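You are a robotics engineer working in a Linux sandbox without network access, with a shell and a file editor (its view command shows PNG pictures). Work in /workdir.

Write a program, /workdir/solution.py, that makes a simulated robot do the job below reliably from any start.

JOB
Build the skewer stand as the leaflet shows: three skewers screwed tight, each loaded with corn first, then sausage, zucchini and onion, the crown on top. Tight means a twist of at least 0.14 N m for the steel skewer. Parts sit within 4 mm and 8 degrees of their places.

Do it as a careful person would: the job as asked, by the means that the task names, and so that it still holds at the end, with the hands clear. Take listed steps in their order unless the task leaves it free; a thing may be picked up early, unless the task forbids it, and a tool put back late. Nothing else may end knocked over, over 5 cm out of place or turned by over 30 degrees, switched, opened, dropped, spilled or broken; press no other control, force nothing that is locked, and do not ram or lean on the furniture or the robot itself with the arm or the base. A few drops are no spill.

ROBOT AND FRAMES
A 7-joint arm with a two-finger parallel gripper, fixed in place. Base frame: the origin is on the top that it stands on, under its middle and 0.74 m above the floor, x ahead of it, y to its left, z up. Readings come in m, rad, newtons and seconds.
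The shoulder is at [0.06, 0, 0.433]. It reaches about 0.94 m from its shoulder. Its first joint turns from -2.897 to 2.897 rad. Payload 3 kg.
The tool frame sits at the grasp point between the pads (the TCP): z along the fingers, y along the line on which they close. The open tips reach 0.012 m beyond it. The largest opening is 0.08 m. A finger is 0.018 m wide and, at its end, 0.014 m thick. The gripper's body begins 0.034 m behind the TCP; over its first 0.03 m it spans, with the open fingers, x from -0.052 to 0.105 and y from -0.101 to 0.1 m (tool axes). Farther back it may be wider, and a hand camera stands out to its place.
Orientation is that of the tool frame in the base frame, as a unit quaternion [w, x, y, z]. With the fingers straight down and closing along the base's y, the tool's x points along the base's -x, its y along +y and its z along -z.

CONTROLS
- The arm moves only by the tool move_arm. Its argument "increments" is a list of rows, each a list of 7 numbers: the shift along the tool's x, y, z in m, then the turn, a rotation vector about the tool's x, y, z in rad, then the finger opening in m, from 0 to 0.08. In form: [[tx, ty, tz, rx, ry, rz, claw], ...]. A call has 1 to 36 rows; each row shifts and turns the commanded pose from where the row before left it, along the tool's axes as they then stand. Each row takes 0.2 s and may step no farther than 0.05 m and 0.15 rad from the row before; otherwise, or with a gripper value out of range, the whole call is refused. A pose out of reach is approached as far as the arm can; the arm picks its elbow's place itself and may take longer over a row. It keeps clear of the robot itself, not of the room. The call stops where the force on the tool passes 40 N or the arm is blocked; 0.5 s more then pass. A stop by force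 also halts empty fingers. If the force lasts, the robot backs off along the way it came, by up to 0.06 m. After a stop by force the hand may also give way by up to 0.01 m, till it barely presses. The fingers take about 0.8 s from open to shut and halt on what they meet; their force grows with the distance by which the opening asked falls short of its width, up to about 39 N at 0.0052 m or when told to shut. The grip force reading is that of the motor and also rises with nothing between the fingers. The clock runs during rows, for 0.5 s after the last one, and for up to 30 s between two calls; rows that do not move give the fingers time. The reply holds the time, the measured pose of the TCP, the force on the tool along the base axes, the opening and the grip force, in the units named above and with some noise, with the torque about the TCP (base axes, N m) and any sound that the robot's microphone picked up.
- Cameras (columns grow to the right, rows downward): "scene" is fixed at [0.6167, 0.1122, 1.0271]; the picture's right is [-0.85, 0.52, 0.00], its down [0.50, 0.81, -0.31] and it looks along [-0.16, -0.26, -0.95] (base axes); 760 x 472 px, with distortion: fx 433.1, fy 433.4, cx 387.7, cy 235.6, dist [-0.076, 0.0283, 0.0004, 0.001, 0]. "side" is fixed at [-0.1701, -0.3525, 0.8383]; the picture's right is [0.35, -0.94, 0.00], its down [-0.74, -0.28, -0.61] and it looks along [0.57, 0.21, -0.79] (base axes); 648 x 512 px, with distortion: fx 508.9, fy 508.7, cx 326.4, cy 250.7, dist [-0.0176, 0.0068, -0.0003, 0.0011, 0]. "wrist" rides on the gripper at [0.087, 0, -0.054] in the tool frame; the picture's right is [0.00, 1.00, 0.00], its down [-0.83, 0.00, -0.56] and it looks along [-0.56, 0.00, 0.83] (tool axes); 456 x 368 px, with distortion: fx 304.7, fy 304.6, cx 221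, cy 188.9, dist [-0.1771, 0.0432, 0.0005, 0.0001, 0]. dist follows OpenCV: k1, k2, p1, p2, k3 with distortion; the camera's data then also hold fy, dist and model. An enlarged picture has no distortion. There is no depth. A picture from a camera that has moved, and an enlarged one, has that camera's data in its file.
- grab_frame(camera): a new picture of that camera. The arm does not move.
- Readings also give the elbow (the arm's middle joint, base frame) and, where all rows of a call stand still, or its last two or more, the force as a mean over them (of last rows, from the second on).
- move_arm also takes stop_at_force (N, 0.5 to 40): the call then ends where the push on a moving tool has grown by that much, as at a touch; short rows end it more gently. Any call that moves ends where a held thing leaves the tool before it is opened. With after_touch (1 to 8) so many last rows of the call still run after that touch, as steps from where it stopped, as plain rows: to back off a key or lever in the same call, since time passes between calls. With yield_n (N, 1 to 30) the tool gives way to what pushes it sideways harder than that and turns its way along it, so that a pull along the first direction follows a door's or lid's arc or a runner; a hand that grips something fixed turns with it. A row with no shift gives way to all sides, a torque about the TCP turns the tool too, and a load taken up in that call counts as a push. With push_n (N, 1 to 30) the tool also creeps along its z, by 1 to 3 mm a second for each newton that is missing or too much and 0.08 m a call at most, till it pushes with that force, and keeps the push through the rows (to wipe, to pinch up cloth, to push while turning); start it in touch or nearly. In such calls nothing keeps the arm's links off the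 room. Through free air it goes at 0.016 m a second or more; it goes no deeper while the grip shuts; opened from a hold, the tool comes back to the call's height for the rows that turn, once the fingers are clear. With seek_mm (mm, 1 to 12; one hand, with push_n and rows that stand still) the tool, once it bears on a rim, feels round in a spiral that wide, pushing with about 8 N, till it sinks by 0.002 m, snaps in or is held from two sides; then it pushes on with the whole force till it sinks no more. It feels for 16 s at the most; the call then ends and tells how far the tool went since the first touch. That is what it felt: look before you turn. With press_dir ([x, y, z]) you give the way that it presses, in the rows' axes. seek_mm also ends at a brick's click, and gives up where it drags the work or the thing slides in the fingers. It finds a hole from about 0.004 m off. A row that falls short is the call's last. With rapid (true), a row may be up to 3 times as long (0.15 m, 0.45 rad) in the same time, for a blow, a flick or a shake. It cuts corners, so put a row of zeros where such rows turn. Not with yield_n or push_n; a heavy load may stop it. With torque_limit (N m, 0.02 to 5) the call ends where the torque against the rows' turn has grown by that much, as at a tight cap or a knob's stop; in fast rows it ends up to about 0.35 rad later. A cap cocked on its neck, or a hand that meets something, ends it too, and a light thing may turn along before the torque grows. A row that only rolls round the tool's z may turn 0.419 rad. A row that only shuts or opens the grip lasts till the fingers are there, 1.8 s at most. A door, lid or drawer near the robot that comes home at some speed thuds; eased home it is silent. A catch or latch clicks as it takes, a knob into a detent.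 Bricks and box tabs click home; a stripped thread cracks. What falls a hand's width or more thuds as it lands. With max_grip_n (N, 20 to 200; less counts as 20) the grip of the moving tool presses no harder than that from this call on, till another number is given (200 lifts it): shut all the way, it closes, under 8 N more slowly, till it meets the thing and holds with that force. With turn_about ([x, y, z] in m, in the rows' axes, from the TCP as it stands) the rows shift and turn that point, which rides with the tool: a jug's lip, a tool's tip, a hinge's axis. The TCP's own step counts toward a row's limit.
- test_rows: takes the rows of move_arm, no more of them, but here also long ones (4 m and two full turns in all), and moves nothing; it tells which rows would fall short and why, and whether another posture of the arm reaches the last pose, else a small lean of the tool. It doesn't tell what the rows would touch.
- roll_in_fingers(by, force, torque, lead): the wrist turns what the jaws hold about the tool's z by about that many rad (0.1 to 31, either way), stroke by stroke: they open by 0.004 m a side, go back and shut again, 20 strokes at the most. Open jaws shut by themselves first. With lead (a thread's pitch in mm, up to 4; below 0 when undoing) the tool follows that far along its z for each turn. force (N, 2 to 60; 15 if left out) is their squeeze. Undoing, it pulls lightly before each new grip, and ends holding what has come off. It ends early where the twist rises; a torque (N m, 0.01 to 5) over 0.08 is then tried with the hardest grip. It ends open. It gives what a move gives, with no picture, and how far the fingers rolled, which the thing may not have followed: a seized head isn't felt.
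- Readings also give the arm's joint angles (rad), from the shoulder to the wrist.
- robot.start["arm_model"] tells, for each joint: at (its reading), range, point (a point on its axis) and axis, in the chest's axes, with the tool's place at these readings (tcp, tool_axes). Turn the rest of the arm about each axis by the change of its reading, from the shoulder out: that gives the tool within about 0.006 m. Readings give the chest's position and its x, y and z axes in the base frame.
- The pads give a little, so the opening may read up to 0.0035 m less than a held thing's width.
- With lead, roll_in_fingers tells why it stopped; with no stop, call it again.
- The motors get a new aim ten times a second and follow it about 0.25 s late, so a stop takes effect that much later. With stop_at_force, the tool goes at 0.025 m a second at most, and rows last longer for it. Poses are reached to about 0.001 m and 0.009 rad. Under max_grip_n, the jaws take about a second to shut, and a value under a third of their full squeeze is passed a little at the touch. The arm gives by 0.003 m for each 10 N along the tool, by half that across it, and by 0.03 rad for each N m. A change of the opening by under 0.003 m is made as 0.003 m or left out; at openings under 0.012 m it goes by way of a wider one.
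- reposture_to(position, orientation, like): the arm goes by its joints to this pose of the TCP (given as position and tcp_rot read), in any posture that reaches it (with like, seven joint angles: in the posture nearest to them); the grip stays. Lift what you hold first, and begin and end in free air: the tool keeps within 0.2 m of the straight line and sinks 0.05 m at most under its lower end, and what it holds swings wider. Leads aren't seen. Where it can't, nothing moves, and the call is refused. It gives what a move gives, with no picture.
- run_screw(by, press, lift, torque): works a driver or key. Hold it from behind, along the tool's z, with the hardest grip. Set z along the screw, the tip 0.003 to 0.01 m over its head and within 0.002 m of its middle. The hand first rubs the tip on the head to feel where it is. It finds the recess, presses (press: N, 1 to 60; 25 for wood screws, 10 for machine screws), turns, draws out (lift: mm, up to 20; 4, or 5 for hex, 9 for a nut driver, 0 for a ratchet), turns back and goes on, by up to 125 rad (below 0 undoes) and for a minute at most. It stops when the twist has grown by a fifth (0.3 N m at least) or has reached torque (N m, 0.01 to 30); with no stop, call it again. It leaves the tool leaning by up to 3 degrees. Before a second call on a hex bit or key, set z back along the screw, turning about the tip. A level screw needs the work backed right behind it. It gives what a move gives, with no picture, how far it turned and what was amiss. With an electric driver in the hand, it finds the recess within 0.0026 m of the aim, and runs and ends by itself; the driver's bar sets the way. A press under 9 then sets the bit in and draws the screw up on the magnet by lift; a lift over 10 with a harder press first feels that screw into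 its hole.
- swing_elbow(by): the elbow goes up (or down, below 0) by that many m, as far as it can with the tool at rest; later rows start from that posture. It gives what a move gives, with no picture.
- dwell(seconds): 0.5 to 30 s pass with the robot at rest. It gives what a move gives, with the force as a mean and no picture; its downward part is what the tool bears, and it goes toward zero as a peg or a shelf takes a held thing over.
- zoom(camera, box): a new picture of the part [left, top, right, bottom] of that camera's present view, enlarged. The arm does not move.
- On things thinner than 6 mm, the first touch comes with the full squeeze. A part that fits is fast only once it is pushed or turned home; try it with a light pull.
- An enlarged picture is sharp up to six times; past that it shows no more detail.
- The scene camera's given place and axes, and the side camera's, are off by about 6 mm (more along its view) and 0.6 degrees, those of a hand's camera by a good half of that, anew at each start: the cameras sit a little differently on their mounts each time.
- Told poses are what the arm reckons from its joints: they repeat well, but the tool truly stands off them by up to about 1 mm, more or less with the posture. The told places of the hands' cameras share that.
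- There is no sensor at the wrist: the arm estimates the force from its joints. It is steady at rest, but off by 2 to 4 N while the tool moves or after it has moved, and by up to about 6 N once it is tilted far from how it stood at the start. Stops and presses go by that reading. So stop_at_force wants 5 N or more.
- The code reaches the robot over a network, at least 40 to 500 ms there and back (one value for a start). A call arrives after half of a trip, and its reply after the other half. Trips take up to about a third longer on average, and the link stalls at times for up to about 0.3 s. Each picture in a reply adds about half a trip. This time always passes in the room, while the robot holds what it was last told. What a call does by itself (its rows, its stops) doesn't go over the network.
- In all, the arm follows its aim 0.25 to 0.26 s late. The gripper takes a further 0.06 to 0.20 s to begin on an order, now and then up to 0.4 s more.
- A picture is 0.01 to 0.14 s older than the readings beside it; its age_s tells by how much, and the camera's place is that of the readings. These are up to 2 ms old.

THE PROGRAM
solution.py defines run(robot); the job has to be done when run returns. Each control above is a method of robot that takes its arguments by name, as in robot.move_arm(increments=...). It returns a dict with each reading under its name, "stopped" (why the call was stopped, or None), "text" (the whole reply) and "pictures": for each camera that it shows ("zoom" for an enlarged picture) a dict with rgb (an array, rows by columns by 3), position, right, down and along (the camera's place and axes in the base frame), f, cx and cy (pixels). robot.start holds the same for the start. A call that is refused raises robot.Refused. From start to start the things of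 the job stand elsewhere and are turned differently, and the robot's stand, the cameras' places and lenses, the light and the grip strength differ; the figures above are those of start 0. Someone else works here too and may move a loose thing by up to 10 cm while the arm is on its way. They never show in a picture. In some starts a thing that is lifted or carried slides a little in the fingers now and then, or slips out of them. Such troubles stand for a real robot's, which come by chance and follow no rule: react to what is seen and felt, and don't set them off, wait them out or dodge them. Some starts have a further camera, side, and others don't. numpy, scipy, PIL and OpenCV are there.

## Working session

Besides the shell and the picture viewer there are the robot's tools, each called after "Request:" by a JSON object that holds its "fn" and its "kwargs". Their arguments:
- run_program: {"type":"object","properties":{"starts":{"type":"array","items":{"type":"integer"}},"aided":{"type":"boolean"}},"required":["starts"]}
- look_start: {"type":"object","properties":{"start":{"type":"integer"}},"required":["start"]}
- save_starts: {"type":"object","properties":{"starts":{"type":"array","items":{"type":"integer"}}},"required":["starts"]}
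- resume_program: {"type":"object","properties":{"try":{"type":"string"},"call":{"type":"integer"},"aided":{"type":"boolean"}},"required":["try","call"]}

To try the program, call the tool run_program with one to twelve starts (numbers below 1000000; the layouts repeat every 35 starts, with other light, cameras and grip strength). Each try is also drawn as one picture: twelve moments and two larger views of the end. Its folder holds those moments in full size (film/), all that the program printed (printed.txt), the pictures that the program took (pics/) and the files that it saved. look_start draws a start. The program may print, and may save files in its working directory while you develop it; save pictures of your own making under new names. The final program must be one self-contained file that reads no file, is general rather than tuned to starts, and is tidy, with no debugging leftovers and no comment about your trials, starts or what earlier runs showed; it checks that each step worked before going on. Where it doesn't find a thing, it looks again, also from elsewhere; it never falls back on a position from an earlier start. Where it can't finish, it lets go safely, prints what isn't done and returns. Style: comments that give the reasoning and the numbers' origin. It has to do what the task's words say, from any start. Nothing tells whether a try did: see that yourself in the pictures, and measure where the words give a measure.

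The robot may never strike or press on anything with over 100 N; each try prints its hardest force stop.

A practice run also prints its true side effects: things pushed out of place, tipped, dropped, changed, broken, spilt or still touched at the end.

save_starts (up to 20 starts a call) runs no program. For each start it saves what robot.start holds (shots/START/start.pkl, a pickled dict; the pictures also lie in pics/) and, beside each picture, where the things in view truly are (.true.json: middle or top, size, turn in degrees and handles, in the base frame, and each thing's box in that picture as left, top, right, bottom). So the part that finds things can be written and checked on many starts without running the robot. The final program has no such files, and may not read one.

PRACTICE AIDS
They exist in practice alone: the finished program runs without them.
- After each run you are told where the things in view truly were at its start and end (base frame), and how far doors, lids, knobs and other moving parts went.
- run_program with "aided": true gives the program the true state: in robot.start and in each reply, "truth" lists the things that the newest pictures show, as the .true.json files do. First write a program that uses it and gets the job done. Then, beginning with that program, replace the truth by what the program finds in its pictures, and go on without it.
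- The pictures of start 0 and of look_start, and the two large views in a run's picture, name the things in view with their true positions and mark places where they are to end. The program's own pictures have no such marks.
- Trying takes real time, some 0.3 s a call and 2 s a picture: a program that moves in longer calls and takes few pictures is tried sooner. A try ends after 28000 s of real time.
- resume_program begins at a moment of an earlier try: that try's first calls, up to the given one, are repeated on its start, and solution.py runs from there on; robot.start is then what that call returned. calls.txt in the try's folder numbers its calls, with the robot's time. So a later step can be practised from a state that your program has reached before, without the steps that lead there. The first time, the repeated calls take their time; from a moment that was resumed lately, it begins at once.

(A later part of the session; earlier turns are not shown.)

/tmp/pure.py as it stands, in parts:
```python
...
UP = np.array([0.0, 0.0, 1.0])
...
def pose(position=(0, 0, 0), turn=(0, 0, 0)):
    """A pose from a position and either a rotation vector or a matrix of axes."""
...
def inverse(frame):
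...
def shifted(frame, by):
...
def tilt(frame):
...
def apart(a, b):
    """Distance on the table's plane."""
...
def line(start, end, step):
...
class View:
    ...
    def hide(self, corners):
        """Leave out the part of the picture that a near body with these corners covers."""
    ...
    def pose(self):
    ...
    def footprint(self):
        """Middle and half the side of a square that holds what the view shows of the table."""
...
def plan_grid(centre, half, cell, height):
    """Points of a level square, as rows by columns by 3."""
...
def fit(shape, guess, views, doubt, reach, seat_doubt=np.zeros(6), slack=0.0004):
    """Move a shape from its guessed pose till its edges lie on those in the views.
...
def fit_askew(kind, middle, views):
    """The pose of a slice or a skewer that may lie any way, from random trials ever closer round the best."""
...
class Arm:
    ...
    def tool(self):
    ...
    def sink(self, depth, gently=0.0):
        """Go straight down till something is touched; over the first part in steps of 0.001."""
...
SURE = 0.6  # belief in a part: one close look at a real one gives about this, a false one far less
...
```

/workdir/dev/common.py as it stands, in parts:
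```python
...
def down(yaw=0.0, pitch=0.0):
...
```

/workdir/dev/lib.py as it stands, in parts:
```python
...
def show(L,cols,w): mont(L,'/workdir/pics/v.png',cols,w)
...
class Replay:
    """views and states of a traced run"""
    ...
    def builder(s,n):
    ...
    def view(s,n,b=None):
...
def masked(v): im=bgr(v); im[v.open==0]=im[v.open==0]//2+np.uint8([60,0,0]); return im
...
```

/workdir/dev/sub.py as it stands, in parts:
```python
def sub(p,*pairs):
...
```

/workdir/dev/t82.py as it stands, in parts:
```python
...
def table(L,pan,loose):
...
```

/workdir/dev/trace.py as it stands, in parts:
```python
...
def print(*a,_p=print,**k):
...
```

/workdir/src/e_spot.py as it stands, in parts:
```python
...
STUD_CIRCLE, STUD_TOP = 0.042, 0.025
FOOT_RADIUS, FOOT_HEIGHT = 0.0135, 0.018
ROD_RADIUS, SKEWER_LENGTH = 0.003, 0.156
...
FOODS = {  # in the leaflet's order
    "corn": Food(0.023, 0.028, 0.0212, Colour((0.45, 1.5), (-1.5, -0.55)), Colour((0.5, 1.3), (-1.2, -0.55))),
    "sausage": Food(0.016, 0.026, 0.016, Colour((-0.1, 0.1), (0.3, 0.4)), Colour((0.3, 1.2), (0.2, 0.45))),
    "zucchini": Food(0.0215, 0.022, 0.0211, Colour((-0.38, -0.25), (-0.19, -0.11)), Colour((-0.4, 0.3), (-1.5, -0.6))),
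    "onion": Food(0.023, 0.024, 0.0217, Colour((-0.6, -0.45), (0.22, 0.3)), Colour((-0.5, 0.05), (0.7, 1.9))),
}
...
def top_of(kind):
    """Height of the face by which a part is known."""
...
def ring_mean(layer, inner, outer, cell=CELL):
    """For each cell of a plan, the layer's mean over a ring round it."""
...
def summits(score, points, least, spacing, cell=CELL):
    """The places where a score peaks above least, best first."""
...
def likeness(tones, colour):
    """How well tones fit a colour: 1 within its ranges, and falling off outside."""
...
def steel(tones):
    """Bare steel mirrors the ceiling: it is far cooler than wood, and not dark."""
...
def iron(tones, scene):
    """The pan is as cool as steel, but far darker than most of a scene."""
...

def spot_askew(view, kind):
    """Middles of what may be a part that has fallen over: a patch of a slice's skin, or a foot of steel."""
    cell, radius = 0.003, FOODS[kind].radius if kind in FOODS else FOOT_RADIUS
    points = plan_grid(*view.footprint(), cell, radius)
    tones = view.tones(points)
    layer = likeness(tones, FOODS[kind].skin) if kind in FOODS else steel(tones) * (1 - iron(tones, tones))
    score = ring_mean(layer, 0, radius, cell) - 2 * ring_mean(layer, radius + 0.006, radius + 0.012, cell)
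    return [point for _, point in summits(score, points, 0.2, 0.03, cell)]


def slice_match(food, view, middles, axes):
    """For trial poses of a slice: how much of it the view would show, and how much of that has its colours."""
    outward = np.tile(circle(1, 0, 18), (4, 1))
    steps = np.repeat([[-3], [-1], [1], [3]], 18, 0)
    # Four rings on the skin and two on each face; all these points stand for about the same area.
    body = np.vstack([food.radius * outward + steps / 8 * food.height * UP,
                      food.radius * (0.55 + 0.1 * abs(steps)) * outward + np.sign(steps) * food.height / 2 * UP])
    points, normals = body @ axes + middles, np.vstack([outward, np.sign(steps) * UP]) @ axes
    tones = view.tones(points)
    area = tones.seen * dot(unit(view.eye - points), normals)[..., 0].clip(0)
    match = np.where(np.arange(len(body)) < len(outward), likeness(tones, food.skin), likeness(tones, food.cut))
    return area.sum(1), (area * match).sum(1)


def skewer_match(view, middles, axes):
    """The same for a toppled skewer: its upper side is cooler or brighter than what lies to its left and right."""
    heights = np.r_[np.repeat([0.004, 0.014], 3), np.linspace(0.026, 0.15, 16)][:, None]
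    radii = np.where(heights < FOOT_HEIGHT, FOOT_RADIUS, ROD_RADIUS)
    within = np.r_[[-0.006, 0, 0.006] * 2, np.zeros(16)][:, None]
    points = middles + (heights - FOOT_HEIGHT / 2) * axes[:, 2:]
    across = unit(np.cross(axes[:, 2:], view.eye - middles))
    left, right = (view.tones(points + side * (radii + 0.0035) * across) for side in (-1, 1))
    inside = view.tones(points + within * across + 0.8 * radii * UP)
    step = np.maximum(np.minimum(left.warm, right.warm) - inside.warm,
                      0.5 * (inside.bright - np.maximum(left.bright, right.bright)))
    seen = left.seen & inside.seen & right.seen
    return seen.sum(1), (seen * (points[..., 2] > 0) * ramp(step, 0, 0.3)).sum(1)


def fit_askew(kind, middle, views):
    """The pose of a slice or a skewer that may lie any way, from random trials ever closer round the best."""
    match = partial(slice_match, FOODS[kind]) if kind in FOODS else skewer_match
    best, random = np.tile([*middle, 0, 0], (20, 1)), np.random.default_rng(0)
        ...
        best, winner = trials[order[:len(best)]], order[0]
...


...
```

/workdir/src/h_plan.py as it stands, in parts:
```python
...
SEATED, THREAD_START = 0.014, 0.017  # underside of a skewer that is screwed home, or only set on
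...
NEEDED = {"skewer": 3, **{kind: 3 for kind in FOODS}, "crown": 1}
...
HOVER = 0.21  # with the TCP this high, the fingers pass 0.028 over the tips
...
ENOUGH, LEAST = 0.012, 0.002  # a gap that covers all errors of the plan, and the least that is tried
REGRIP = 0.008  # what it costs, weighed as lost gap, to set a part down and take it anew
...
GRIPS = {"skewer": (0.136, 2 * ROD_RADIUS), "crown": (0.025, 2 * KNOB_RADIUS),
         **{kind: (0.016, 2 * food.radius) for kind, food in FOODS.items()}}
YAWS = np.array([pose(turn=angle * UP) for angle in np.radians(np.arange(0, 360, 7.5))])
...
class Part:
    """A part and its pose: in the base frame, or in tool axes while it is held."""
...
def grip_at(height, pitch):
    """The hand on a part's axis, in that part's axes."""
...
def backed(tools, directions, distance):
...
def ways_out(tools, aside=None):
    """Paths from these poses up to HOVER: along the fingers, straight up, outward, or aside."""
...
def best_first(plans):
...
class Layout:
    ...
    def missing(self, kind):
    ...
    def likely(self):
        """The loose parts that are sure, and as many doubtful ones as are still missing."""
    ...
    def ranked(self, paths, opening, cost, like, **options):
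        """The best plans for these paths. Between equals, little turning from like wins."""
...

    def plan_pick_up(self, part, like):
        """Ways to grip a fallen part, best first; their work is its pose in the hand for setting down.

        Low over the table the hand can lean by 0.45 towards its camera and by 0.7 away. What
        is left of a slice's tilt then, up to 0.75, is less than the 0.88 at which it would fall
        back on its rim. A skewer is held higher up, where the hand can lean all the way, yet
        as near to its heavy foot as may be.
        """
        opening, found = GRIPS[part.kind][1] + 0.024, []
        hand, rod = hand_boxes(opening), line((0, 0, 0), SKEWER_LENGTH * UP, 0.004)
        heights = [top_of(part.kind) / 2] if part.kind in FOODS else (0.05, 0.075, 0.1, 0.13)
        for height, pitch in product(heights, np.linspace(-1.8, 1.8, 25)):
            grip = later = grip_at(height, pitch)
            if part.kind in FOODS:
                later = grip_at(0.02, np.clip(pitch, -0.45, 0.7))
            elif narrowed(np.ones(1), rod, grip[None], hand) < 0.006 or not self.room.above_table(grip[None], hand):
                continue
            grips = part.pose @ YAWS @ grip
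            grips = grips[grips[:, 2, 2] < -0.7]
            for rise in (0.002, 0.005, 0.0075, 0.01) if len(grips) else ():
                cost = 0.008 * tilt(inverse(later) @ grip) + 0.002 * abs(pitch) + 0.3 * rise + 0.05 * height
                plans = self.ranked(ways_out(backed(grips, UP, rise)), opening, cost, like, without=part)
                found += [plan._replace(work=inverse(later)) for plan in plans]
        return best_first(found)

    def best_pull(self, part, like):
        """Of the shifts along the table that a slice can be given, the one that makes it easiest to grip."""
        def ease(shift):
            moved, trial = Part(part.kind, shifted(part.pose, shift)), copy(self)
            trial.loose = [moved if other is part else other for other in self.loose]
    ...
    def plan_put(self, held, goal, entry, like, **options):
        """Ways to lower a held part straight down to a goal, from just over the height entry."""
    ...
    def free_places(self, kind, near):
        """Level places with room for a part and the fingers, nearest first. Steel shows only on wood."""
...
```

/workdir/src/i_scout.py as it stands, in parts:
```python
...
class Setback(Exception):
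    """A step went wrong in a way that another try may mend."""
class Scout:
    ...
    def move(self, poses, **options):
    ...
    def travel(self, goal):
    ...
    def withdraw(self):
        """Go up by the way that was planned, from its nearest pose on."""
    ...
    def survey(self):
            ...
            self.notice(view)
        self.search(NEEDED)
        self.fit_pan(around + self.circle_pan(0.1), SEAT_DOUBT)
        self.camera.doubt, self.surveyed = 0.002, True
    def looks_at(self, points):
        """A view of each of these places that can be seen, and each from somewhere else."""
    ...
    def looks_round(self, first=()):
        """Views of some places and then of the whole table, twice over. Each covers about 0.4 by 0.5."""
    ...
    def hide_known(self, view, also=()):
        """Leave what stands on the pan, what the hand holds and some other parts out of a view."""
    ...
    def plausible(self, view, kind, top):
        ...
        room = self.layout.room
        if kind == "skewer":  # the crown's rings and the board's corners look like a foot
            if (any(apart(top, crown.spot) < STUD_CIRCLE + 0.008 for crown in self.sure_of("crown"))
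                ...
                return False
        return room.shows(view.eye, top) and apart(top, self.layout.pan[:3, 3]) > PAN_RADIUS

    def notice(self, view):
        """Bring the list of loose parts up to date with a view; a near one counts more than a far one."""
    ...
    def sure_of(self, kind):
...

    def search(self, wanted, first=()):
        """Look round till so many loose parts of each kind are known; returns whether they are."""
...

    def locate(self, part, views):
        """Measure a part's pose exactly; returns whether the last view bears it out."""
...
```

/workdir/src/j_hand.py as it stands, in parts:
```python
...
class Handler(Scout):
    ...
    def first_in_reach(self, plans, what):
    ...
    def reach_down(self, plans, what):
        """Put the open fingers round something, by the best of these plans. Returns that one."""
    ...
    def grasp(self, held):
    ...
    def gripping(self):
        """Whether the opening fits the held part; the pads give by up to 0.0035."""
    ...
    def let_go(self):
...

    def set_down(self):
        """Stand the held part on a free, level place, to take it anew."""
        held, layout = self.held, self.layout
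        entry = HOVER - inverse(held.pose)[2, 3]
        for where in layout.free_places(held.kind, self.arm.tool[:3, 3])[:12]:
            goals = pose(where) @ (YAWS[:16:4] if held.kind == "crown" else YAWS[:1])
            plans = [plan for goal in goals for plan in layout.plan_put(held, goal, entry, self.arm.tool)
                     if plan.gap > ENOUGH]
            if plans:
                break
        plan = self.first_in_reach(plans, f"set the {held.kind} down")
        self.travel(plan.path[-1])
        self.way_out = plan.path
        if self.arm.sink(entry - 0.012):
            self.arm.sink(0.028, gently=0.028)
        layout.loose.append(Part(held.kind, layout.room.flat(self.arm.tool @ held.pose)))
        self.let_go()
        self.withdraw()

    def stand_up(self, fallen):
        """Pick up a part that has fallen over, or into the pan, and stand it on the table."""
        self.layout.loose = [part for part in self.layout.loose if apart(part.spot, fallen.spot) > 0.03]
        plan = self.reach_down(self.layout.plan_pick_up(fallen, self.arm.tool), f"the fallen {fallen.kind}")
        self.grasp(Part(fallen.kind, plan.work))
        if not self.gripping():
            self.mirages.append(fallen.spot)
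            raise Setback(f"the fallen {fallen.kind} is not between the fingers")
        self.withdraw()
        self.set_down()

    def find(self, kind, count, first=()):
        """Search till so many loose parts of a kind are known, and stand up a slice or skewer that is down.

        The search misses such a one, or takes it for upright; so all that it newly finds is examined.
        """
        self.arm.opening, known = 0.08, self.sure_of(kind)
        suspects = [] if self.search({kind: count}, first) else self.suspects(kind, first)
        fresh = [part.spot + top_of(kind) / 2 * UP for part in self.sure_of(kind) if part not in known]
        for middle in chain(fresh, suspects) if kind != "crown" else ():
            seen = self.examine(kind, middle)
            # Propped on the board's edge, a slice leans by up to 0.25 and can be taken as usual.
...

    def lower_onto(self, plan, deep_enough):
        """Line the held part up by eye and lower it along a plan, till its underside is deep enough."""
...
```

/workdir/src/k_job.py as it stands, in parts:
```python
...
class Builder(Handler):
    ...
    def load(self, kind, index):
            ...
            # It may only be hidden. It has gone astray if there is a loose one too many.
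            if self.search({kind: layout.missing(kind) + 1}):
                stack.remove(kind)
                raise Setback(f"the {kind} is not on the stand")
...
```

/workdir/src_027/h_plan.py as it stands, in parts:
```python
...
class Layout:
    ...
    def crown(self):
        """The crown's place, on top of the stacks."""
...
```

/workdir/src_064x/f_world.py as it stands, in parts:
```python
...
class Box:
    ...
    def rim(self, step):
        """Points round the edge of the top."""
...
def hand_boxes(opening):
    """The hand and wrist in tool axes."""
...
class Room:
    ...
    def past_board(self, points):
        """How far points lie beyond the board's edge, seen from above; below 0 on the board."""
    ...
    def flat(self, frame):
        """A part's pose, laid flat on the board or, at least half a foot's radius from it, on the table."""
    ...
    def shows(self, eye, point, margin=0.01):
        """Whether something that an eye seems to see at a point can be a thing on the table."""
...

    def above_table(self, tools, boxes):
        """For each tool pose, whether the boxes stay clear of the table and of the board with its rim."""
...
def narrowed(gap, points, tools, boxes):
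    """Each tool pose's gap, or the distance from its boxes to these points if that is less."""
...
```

View /workdir/runs/069_start119/film.png

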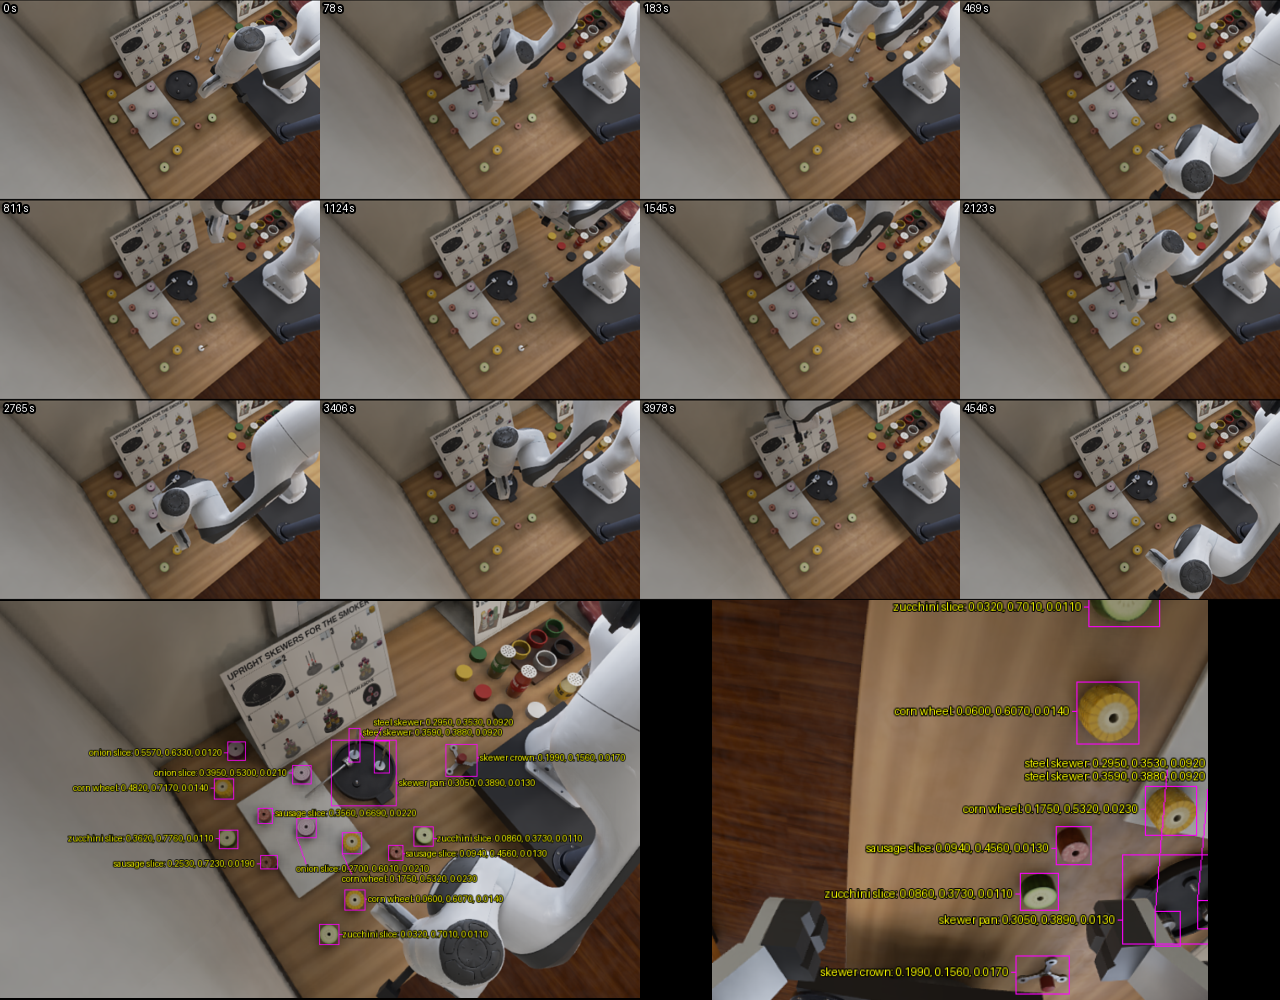

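View /workdir/runs/069_start114/film.png

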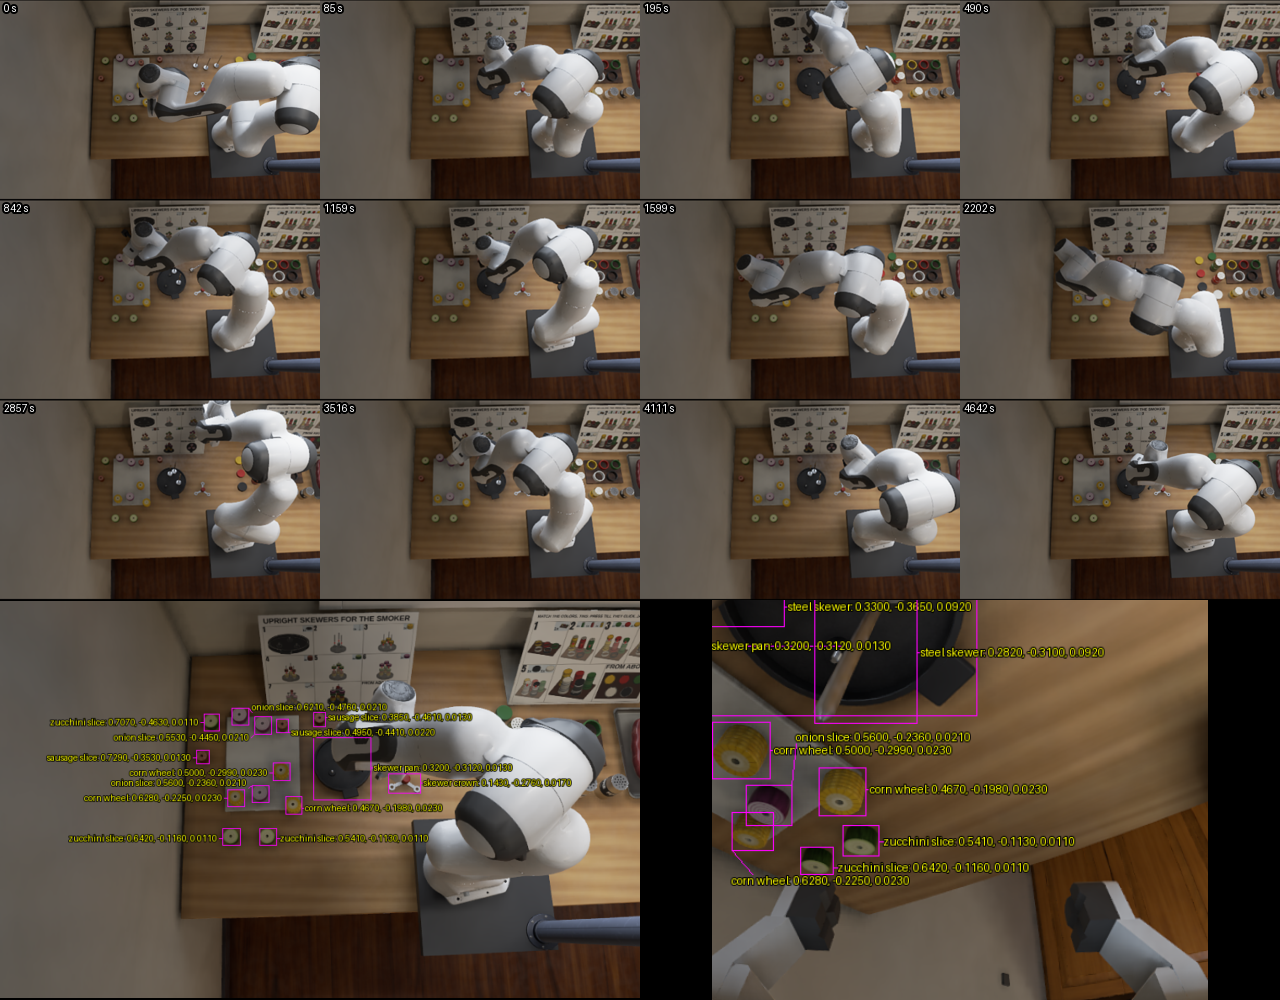

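```bash
cd /workdir/dev; cat > t121.py <<'E'
from lib import *
L=[]
f=sorted(glob.glob('/workdir/runs/069_start114/film/*'))
for k in (2,3,8):
    im=cv2.imread(f[k]); print(im.shape); L.append(cv2.resize(im[60:300,200:560],None,fx=2,fy=2,interpolation=cv2.INTER_CUBIC))
R=Replay('069_start114')
for n in (203,205,207): L.append(masked(R.view(n)))
R=Replay('069_start119')
for n in (202,204,206): L.append(masked(R.view(n)))
show(L,3,520)
E
python3 t121.py
```

```text
(400, 640, 3)
(400, 640, 3)
(400, 640, 3)
```

View /workdir/pics/v.png

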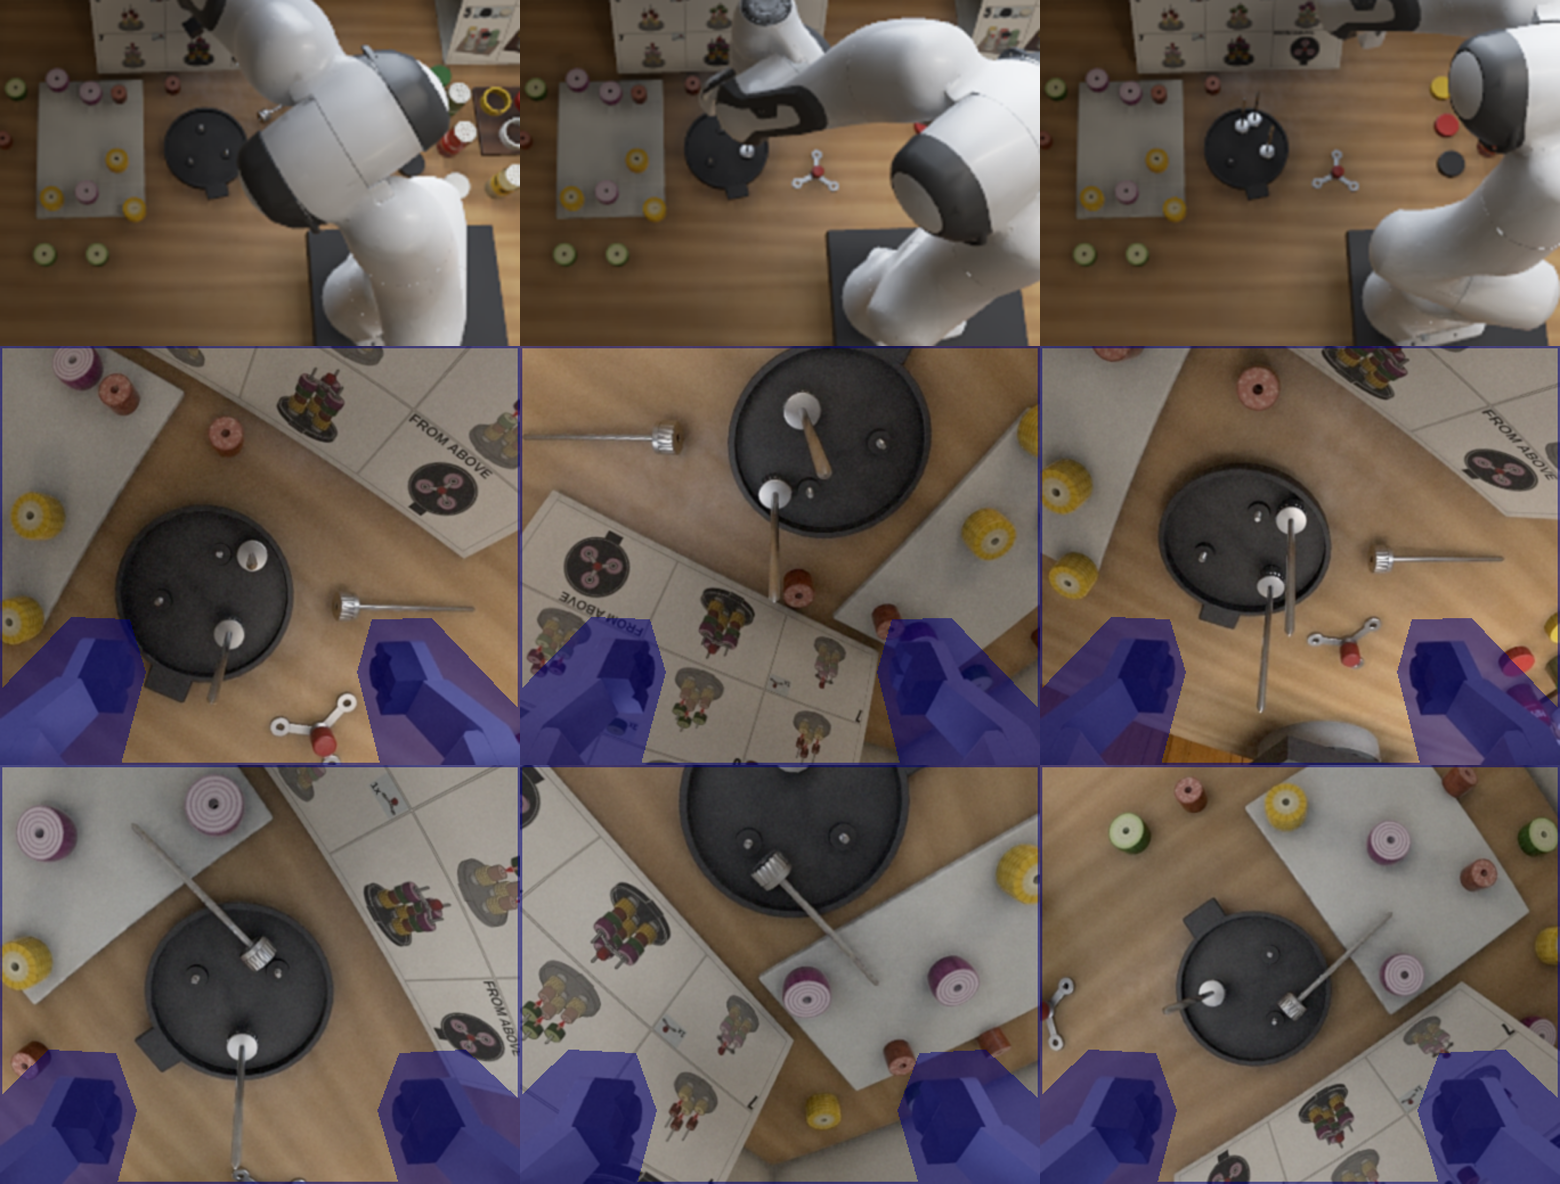

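```bash
cd /workdir/dev; cat > t122.py <<'E'
from lib import *
import re,time
from multiprocessing import Pool
def job(s):
    R=Replay(f'069_start{s}'); out=[]
    T=[l for l in open(R.dir+'/trace.txt') if 'examine' in l]
    for l in T[:30]:
        n=int(l.split('/')[0]); m=np.array([float(x) for x in re.search(r'\[(.*?)\]',l).group(1).split()])
        b=R.builder(n); ns=[v[0] for v in R.views if v[0]<=n][-3:]
        others=[p for p in b.layout.loose if p.belief>=SURE and apart(p.spot,m)>0.03]
        V=[b.hide_known(R.view(k,b),others) for k in ns]
        up=fit(skewer_shape,pose(m*[1,1,0]+0.008*UP),V,(0.007,0.007,0.008,0,0,0),0.02)
        for v in V: v.hide(b.layout.room.board.corners)
        t=time.time(); f=fit_askew('skewer',m,V); t=time.time()-t
        one=fit_askew('skewer',m,V[:1])
        out.append('%d %4d %s up %.2f/%d %s | askew %.2f/%d tilt %.0f %s one %.2f/%d  t %.1f'%(s,n,m[:2],up.support,up.count,up.pose[:3,3].round(3),f.support,f.count,np.degrees(tilt(f.pose)),f.pose[:3,3].round(3),one.support,one.count,t))
    return out
with Pool(2) as p:
    for o in p.map(job,range(112,120),1): print('\n'.join(o))
E
OMP_NUM_THREADS=1 python3 t122.py > /tmp/t122.txt; awk '{u=0;a=0; for(i=1;i<=NF;i++){if($i=="up"){split($(i+1),x,"/");u=x[1]} if($i=="askew"){split($(i+1),y,"/");a=y[1]}} if(u>0.45||a>0.68) print}' /tmp/t122.txt; wc -l /tmp/t122.txt
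```

```text
112  106 [ 0.175 -0.41 ] up 0.56/144 [ 0.178 -0.41  -0.013] | askew 0.80/66 tilt 65 [ 0.172 -0.399  0.013] one 1.00/22  t 0.5
112  198 [ 0.023 -0.399] up 0.47/144 [ 0.021 -0.398 -0.022] | askew 0.87/62 tilt 97 [ 0.025 -0.388  0.019] one 1.00/22  t 0.5
112  242 [ 0.426 -0.033] up 0.92/144 [ 0.426 -0.033 -0.   ] | askew 0.64/66 tilt 2 [ 0.418 -0.034 -0.002] one 0.97/22  t 0.5
112  343 [ 0.276 -0.356] up 0.43/144 [ 0.279 -0.351  0.006] | askew 1.00/54 tilt 89 [ 0.269 -0.356  0.02 ] one 1.00/22  t 0.5
113  117 [0.281 0.293] up 0.81/144 [0.278 0.293 0.017] | askew 0.78/65 tilt 1 [0.283 0.299 0.015] one 1.00/22  t 0.5
113  139 [0.254 0.107] up 0.19/42 [0.259 0.11  0.007] | askew 0.76/6 tilt 159 [0.255 0.103 0.014] one 0.97/4  t 0.4
113  232 [0.459 0.645] up 0.35/130 [ 0.465  0.645 -0.007] | askew 0.71/6 tilt 43 [0.473 0.656 0.013] one 0.75/3  t 0.5
113  252 [0.294 0.461] up 0.15/144 [ 0.29   0.459 -0.01 ] | askew 1.00/1 tilt 44 [0.3   0.469 0.005] one 0.00/0  t 0.5
113  321 [0.504 0.527] up 0.32/144 [ 0.508  0.527 -0.005] | askew 0.75/20 tilt 124 [0.507 0.528 0.008] one 0.93/22  t 0.5
114  105 [ 0.203 -0.389] up 0.39/144 [ 0.195 -0.385  0.003] | askew 0.99/66 tilt 97 [ 0.212 -0.384  0.021] one 1.00/22  t 0.5
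114  207 [ 0.302 -0.38 ] up 0.92/144 [ 0.304 -0.38   0.008] | askew 0.69/59 tilt 19 [ 0.3   -0.376  0.   ] one 1.00/22  t 0.5
114  262 [ 0.199 -0.496] up 0.55/144 [ 0.196 -0.515 -0.001] | askew 0.51/66 tilt 85 [ 0.21  -0.506  0.003] one 0.90/22  t 0.5
114  299 [ 0.654 -0.202] up 0.52/83 [ 0.649 -0.202 -0.01 ] | askew 0.82/6 tilt 176 [ 0.65  -0.189  0.014] one 0.84/6  t 0.6
114  374 [ 0.17  -0.409] up 0.18/144 [ 0.177 -0.417 -0.004] | askew 0.86/50 tilt 97 [ 0.199 -0.393  0.018] one 0.92/22  t 0.5
114  391 [ 0.205 -0.389] up 0.54/144 [ 0.204 -0.382 -0.02 ] | askew 1.00/59 tilt 95 [ 0.213 -0.385  0.013] one 1.00/22  t 0.5
114  483 [ 0.297 -0.377] up 0.94/125 [ 0.304 -0.38   0.008] | askew 0.60/63 tilt 2 [ 0.3   -0.386 -0.004] one 1.00/22  t 0.5
114  495 [ 0.465 -0.464] up 0.29/144 [ 0.46  -0.466 -0.009] | askew 1.00/3 tilt 148 [ 0.468 -0.483  0.043] one 0.44/8  t 0.5
114  504 [ 0.606 -0.209] up 0.20/140 [ 0.598 -0.203  0.01 ] | askew 0.73/3 tilt 41 [ 0.599 -0.185  0.002] one 0.37/2  t 0.5
114  513 [ 0.461 -0.313] up 0.16/141 [ 0.461 -0.307 -0.009] | askew 1.00/1 tilt 58 [ 0.478 -0.31   0.008] one 1.00/1  t 0.6
114  520 [ 0.656 -0.202] up 0.51/84 [ 0.649 -0.202 -0.011] | askew 0.84/6 tilt 65 [ 0.65  -0.185  0.001] one 0.95/5  t 0.5
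115  117 [ 0.293 -0.292] up 0.94/144 [ 0.295 -0.292  0.008] | askew 0.74/64 tilt 1 [ 0.29  -0.286  0.007] one 0.97/22  t 0.5
115  125 [ 0.131 -0.205] up 0.04/53 [ 0.131 -0.205  0.008] | askew 0.78/3 tilt 139 [ 0.129 -0.211  0.034] one 0.56/6  t 0.5
115  134 [ 0.215 -0.454] up 0.47/144 [ 0.209 -0.461 -0.009] | askew 0.46/66 tilt 18 [ 0.208 -0.448 -0.002] one 0.70/22  t 0.5
115  150 [ 0.317 -0.451] up 0.49/144 [ 0.32  -0.467 -0.002] | askew 0.60/60 tilt 23 [ 0.316 -0.453 -0.002] one 0.92/22  t 0.5
115  175 [ 0.533 -0.367] up 0.04/118 [ 0.541 -0.36   0.002] | askew 0.90/3 tilt 10 [ 0.529 -0.392  0.024] one 0.55/4  t 0.5
115  188 [ 0.133 -0.148] up 0.27/48 [ 0.13  -0.15   0.008] | askew 0.87/4 tilt 152 [ 0.121 -0.154  0.023] one 0.91/4  t 0.5
115  195 [ 0.46  -0.412] up 0.30/144 [ 0.46  -0.417 -0.009] | askew 1.00/4 tilt 144 [ 0.453 -0.427  0.046] one 0.43/10  t 0.5
115  201 [ 0.454 -0.247] up 0.15/144 [ 0.461 -0.248 -0.01 ] | askew 1.00/1 tilt 71 [ 0.469 -0.254  0.01 ] one 0.00/0  t 0.6
115  208 [ 0.073 -0.166] up 0.20/98 [ 0.061 -0.159  0.005] | askew 1.00/4 tilt 163 [ 0.074 -0.177  0.025] one 0.50/6  t 0.5
115  235 [ 0.49  -0.242] up 0.06/144 [ 0.469 -0.245  0.011] | askew 1.00/1 tilt 39 [ 0.501 -0.24   0.007] one 0.25/1  t 0.6
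115  256 [ 0.708 -0.191] up 0.29/144 [ 0.699 -0.188  0.001] | askew 0.71/23 tilt 131 [ 0.697 -0.192  0.019] one 0.61/11  t 0.5
115  282 [ 0.643 -0.245] up 0.11/144 [ 0.648 -0.247 -0.005] | askew 1.00/1 tilt 52 [ 0.651 -0.24   0.026] one 0.00/0  t 0.6
115  352 [ 0.531 -0.453] up 0.26/144 [ 0.527 -0.457 -0.001] | askew 0.75/22 tilt 132 [ 0.528 -0.456  0.01 ] one 0.95/22  t 0.6
116  131 [ 0.241 -0.411] up 0.85/144 [ 0.24  -0.413 -0.   ] | askew 0.74/62 tilt 22 [ 0.238 -0.409 -0.003] one 0.98/22  t 0.6
116  140 [ 0.34  -0.292] up 0.92/144 [ 0.34  -0.291  0.017] | askew 0.60/66 tilt 4 [ 0.344 -0.297  0.019] one 0.93/22  t 0.5
116  148 [ 0.127 -0.229] up 0.00/58 [ 0.127 -0.229  0.008] | askew 1.00/2 tilt 168 [ 0.123 -0.232  0.018] one 1.00/2  t 0.5
116  161 [ 0.157 -0.286] up 0.09/58 [ 0.154 -0.286  0.008] | askew 0.87/4 tilt 155 [ 0.154 -0.285  0.014] one 1.00/4  t 0.5
116  169 [ 0.241 -0.454] up 0.47/137 [ 0.247 -0.465  0.001] | askew 0.41/63 tilt 6 [ 0.24  -0.472  0.009] one 0.76/22  t 0.5
116  182 [ 0.364 -0.451] up 0.47/144 [ 0.376 -0.467  0.007] | askew 0.48/66 tilt 2 [ 0.376 -0.453  0.003] one 0.98/22  t 0.6
116  226 [ 0.509 -0.156] up 0.28/144 [ 0.511 -0.154 -0.01 ] | askew 0.69/2 tilt 36 [ 0.511 -0.161  0.026] one 0.36/4  t 0.5
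116  246 [ 0.594 -0.283] up 0.07/128 [ 0.596 -0.277  0.008] | askew 1.00/1 tilt 17 [ 0.592 -0.29  -0.003] one 1.00/1  t 0.5
116  257 [ 0.727 -0.39 ] up 0.48/144 [ 0.723 -0.392  0.012] | askew 0.96/18 tilt 170 [ 0.712 -0.384  0.033] one 0.66/22  t 0.5
116  274 [ 0.694 -0.417] up 0.38/125 [ 0.698 -0.416 -0.008] | askew 0.94/2 tilt 105 [ 0.711 -0.427  0.003] one 0.86/2  t 0.5
116  303 [ 0.506 -0.27 ] up 0.15/139 [ 0.511 -0.272 -0.01 ] | askew 0.82/2 tilt 20 [ 0.508 -0.259  0.019] one 0.71/1  t 0.5
116  345 [ 0.603 -0.146] up 0.25/75 [ 0.598 -0.153 -0.003] | askew 1.00/1 tilt 29 [ 0.587 -0.169  0.006] one 0.37/5  t 0.5
116  370 [ 0.575 -0.181] up 0.08/128 [ 0.568 -0.156  0.012] | askew 1.00/1 tilt 27 [ 0.574 -0.188  0.014] one 0.25/1  t 0.6
117   83 [ 0.193 -0.348] up 0.40/144 [ 0.2   -0.346  0.002] | askew 1.00/60 tilt 95 [ 0.202 -0.347  0.013] one 1.00/22  t 0.5
117  159 [ 0.203 -0.345] up 0.42/144 [ 0.201 -0.348 -0.003] | askew 0.99/62 tilt 91 [ 0.207 -0.347  0.01 ] one 1.00/22  t 0.5
117  276 [ 0.045 -0.389] up 0.44/144 [ 0.046 -0.395 -0.01 ] | askew 1.00/66 tilt 88 [ 0.056 -0.392  0.015] one 1.00/22  t 0.5
117  390 [ 0.713 -0.145] up 0.84/144 [ 0.709 -0.151  0.012] | askew 0.60/58 tilt 29 [ 0.705 -0.152  0.017] one 0.98/22  t 0.5
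117  410 [ 0.251 -0.089] up 0.03/60 [ 0.251 -0.088  0.008] | askew 0.98/2 tilt 165 [ 0.255 -0.093  0.018] one 1.00/2  t 0.4
117  417 [ 0.266 -0.356] up 0.48/144 [ 0.26  -0.347  0.004] | askew 1.00/66 tilt 88 [ 0.276 -0.337  0.022] one 1.00/22  t 0.5
117  463 [ 0.016 -0.438] up 0.40/144 [ 0.016 -0.439  0.012] | askew 1.00/66 tilt 97 [ 0.018 -0.427  0.02 ] one 1.00/22  t 0.5
118   88 [ 0.107 -0.392] up 0.30/144 [ 0.113 -0.379  0.007] | askew 0.97/66 tilt 97 [ 0.111 -0.396  0.019] one 1.00/22  t 0.5
118  108 [0.375 0.   ] up 0.38/144 [0.383 0.001 0.001] | askew 0.99/66 tilt 95 [ 0.388 -0.002  0.017] one 1.00/22  t 0.5
118  194 [ 0.018 -0.426] up 0.40/144 [ 0.023 -0.421  0.002] | askew 0.97/59 tilt 92 [ 0.008 -0.424  0.01 ] one 1.00/22  t 0.5
118  349 [ 0.659 -0.295] up 0.27/144 [ 0.665 -0.294  0.004] | askew 0.69/26 tilt 148 [ 0.641 -0.298  0.021] one 0.48/14  t 0.5
118  386 [ 0.107 -0.205] up 0.06/54 [ 0.111 -0.203  0.007] | askew 1.00/2 tilt 179 [ 0.11  -0.213  0.015] one 0.76/4  t 0.5
118  414 [ 0.407 -0.463] up 0.27/144 [ 0.409 -0.467 -0.008] | askew 0.78/6 tilt 136 [ 0.406 -0.48   0.036] one 0.53/7  t 0.5
118  441 [ 0.021 -0.426] up 0.44/144 [ 0.023 -0.421  0.002] | askew 0.98/59 tilt 93 [ 0.007 -0.423  0.012] one 1.00/22  t 0.5
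118  567 [ 0.404 -0.465] up 0.27/144 [ 0.409 -0.467 -0.009] | askew 0.86/5 tilt 140 [ 0.407 -0.479  0.037] one 0.41/12  t 0.4
119   86 [0.368 0.095] up 0.95/130 [ 0.368  0.095 -0.   ] | askew 0.50/57 tilt 15 [0.374 0.095 0.003] one 1.00/22  t 0.5
119   93 [0.377 0.282] up 0.35/144 [ 0.377  0.28  -0.009] | askew 1.00/66 tilt 76 [0.377 0.271 0.009] one 1.00/22  t 0.5
119  206 [0.355 0.42 ] up 0.42/144 [0.356 0.415 0.006] | askew 1.00/44 tilt 98 [0.357 0.402 0.025] one 1.00/22  t 0.4
119  213 [0.16  0.504] up 0.45/98 [ 0.154  0.51  -0.009] | askew 0.82/8 tilt 31 [ 0.147  0.496 -0.002] one 0.82/22  t 0.5
119  226 [0.454 0.543] up 0.19/144 [0.457 0.551 0.004] | askew 0.74/62 tilt 4 [0.452 0.538 0.017] one 0.99/22  t 0.5
119  232 [0.208 0.615] up 0.04/137 [0.227 0.605 0.01 ] | askew 1.00/2 tilt 90 [0.217 0.631 0.01 ] one 1.00/1  t 0.4
119  239 [0.418 0.501] up 0.51/88 [ 0.417  0.51  -0.01 ] | askew 0.87/1 tilt 85 [0.429 0.5   0.003] one 0.93/22  t 0.5
119  245 [0.37  0.612] up 0.03/135 [0.365 0.63  0.013] | askew 0.92/20 tilt 83 [0.34 0.6  0.01] one 1.00/7  t 0.4
119  255 [0.184 0.201] up 0.16/51 [0.185 0.201 0.008] | askew 1.00/2 tilt 129 [0.198 0.21  0.029] one 0.89/4  t 0.4
119  325 [0.147 0.63 ] up 0.12/144 [0.153 0.631 0.001] | askew 0.86/3 tilt 18 [0.136 0.626 0.007] one 0.25/2  t 0.5
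119  345 [0.143 0.694] up 0.31/144 [ 0.153  0.697 -0.005] | askew 0.97/9 tilt 86 [0.136 0.701 0.   ] one 1.00/3  t 0.4
119  416 [0.337 0.523] up 0.32/144 [ 0.33   0.511 -0.006] | askew 0.82/46 tilt 101 [0.339 0.526 0.033] one 0.90/19  t 0.6
119  502 [0.351 0.404] up 0.48/103 [0.356 0.411 0.013] | askew 1.00/42 tilt 93 [0.356 0.403 0.015] one 1.00/22  t 0.4
192 /tmp/t122.txt
```

```bash
cd /workdir; cp -r src src_069; cat > /tmp/ed.py <<'E'
import sys; sys.path.insert(0,'/workdir/dev')
from sub import sub
sub('src/e_spot.py',
('def spot_askew(view, kind):','def slice_match('),
'''def spot_askew(view, kind, room):
    """Middles of what may be a part that has fallen: a patch of a slice's skin, or a foot of steel."""
    cell, radius = 0.003, FOODS[kind].radius if kind in FOODS else FOOT_RADIUS
    points = plan_grid(*view.footprint(), cell, radius)
    tones = view.tones(points)
    layer = likeness(tones, FOODS[kind].skin) if kind in FOODS else steel(tones) * (1 - iron(tones, tones))
    score = ring_mean(layer, 0, radius, cell) - 2 * ring_mean(layer, radius + 0.006, radius + 0.012, cell)
    return [point for _, point in summits(score, points, 0.2, 0.03, cell)
            if room.shows(view.eye, point) and (kind in FOODS or room.shows_steel(point))]


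''',
'def skewer_match(view, middles, axes):','def skewer_match(room, view, middles, axes):',
'seen = left.seen & inside.seen & right.seen','seen = left.seen & inside.seen & right.seen & room.shows_steel(points)',
'def fit_askew(kind, middle, views):','def fit_askew(kind, middle, views, room):',
'if kind in FOODS else skewer_match','if kind in FOODS else partial(skewer_match, room)')
sub('src/f_world.py',
'''    def above_table(self''','''    def shows_steel(self, points):
        """Steel does not stand out against the cutting board, whose corners look like it."""
        return self.past_board(points) > 0.005

    def above_table(self''')
sub('src/h_plan.py',
('    def plan_pick_up(self','    def best_pull('),
'''    def plan_pick_up(self, part, like):
        """Ways to grip a fallen part, best first; their work is its pose in the hand for setting down.

        Low over the table the hand can lean by 0.45 towards its camera and by 0.7 away. What
        is left of a slice's tilt then, up to 0.75, is less than the 0.88 at which it would fall
        back on its rim. A skewer is held higher up, where the hand can lean all the way, yet
        as near to its heavy foot as may be. Where no such grip has room, any other will do to
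        lay it down in the open first.
        """
        opening, found = GRIPS[part.kind][1] + 0.024, []
        hand, rod = hand_boxes(opening), line((0, 0, 0), SKEWER_LENGTH * UP, 0.004)
        heights = [top_of(part.kind) / 2] if part.kind in FOODS else (0.05, 0.075, 0.1, 0.13)
        for height, pitch in product(heights, np.linspace(-2.4, 2.4, 33)):
            grip = later = grip_at(height, pitch)
            if part.kind in FOODS:
                later = grip_at(0.02, np.clip(pitch, -0.45, 0.7))
            elif narrowed(np.ones(1), rod, grip[None], hand) < 0.006:
                continue
            stands = abs(pitch) < 1.85 and self.room.above_table(later[None], hand)[0]
            cost = 0.008 * tilt(inverse(later) @ grip) + 0.002 * abs(pitch) + 0.05 * height + REGRIP * (not stands)
            grips = part.pose @ YAWS @ grip
            grips = grips[grips[:, 2, 2] < -0.7]
            for rise in (0.002, 0.005, 0.0075, 0.01) if len(grips) else ():
                for plan in self.ranked(ways_out(backed(grips, UP, rise)), opening, cost + 0.3 * rise, like, without=part):
                    as_it_lies = inverse(plan.path[0]) @ pose(plan.path[0, :3, 3] * [1, 1, 0])
                    found.append(plan._replace(work=inverse(later) if stands else as_it_lies))
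        return best_first(found)

''')
sub('src/i_scout.py',
'        self.search(NEEDED)\n','        list(self.search(NEEDED))\n',
('        if kind == "skewer":  # the crown','        return room.shows(view.eye, top)'),
'''        ring = any(apart(top, crown.spot) < STUD_CIRCLE + 0.008 for crown in self.sure_of("crown"))
        if kind == "skewer" and (ring or not room.shows_steel(top)):  # the crown's rings look like a foot
            return False
''',
('    def search(self','    def locate(self'),
'''    def knows(self, wanted):
        return all(len(self.sure_of(kind)) >= count for kind, count in wanted.items())

    def search(self, wanted, first=()):
        """Look round till so many loose parts of each kind are known; yields the views."""
        doubtful = [part.spot for part in self.layout.likely() if part.kind in wanted and part.belief < SURE]
        views = self.looks_round([*first, *doubtful])
        while not self.knows(wanted) and (view := next(views, None)):
            self.notice(view)
            yield view

    def search_fallen(self, kind, count, first):
        """Search till so many loose parts of a kind are known, or till one is found that is down; returns that one.

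        The search may take such a one for upright, so all that it newly finds is examined too.
        """
        cleared = [part.spot for part in self.sure_of(kind)] + self.mirages
        for view in self.search({kind: count}, first):
            known = [part for part in self.layout.loose if part.belief >= SURE]
            fresh = [part.spot + top_of(kind) / 2 * UP for part in self.sure_of(kind)]
            for middle in [] if kind == "crown" else fresh + spot_askew(self.hide_known(view, known), kind, self.layout.room):
                if all(apart(middle, other) > 0.03 for other in cleared):
                    cleared.append(middle)
                    if fallen := self.examine(kind, middle):
                        return fallen
        return None

    def examine(self, kind, middle):
        """The part of this kind that three views show about here, if it is down or has dropped into the pan."""
        views = list(self.looks_at([middle] * 3))
        for view in views:
            self.notice(view)
        here = [part for part in self.sure_of(kind) if apart(part.spot, middle) < 0.03]
        others = [part for part in self.layout.loose if part.belief >= SURE and part not in here]
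        views = [self.hide_known(view, others) for view in views]
        if len(views) < 2:
            return None
        # Real ones match by 0.8 or more, but bright edges can match a skewer's thin rod by 0.75.
        found, least = fit_askew(kind, middle, views, self.layout.room), 0.7 if kind in FOODS else 0.78
        if kind == "skewer":
            standing = fit(skewer_shape, pose((*middle[:2], 0.008)), views, (0.007, 0.007, 0.008, 0, 0, 0), 0.02)
            found = standing if standing.support > least else found
        # Propped on the board's edge, a slice leans by up to 0.25 and can be taken as usual.
        as_usual = here and tilt(found.pose) < 0.35
        return Part(kind, found.pose) if found.support > least and found.count > 35 and not as_usual else None

''')
sub('src/j_hand.py',
('    def set_down(self):','    def lower_onto('),
'''    def set_down(self):
        """Stand the held part on a free, level place, to take it anew. It is in doubt till it is seen there."""
        held, layout, plans = self.held, self.layout, []
        entry = HOVER - inverse(held.pose)[2, 3]
        for where in layout.free_places(held.kind, self.arm.tool[:3, 3])[:60:2]:
            goals = pose(where) @ (YAWS[:16:4] if held.kind == "crown" else YAWS[:1])
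            plans += [plan for goal in goals for plan in layout.plan_put(held, goal, entry, self.arm.tool)]
            if any(plan.gap > ENOUGH for plan in plans):
                break
        plan = self.first_in_reach(best_first(plans), f"set the {held.kind} down")
        self.travel(plan.path[-1])
        self.way_out = plan.path
        if self.arm.sink(entry - 0.012):
            self.arm.sink(0.028, gently=0.028)
        layout.loose.append(Part(held.kind, layout.room.flat(self.arm.tool @ held.pose), SURE / 2))
        self.let_go()
        self.withdraw()

    def stand_up(self, fallen):
        """Pick up a part that has fallen over, or into the pan, and stand it on the table."""
        self.layout.loose = [part for part in self.layout.loose if apart(part.spot, fallen.spot) > 0.03]
        plan = self.reach_down(self.layout.plan_pick_up(fallen, self.arm.tool), f"the fallen {fallen.kind}")
        self.grasp(Part(fallen.kind, plan.work))
        if not self.gripping():
            self.mirages.append(fallen.spot)
            raise Setback(f"the fallen {fallen.kind} is not between the fingers")
        self.move([shifted(self.arm.tool, (STUD_TOP - SEATED) * UP)])  # it may have landed on a stud
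        self.withdraw()
        self.set_down()

    def find(self, kind, count, first=()):
        """Search till so many loose parts of a kind stand ready; one that is down may take two moves."""
        for _ in range(3):
            self.arm.opening = 0.08
            fallen = self.search_fallen(kind, count, first)
            if fallen is None:
                return
            self.stand_up(fallen)
            first = ()

''')
sub('src/k_job.py',
'''            if self.search({kind: layout.missing(kind) + 1}):
''','''            self.find(kind, layout.missing(kind) + 1)
            if self.knows({kind: layout.missing(kind) + 1}):
''')
E
python3 /tmp/ed.py; cat dev/sub.py; grep -n "search(" src/*.py
```

```text
def sub(p,*pairs):
    p='/workdir/'+p; s=open(p).read()
    for a,b in zip(pairs[::2],pairs[1::2]):
        if isinstance(a,tuple):
            i=s.index(a[0]); j=s.index(a[1],i) if a[1] else len(s); s=s[:i]+b+s[j:]
        else:
            assert a in s,(p,a); s=s.replace(a,b)
    open(p,'w').write(s)
src/i_scout.py:78:        list(self.search(NEEDED))
src/i_scout.py:214:    def search(self, wanted, first=()):
src/i_scout.py:228:        for view in self.search({kind: count}, first):
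```

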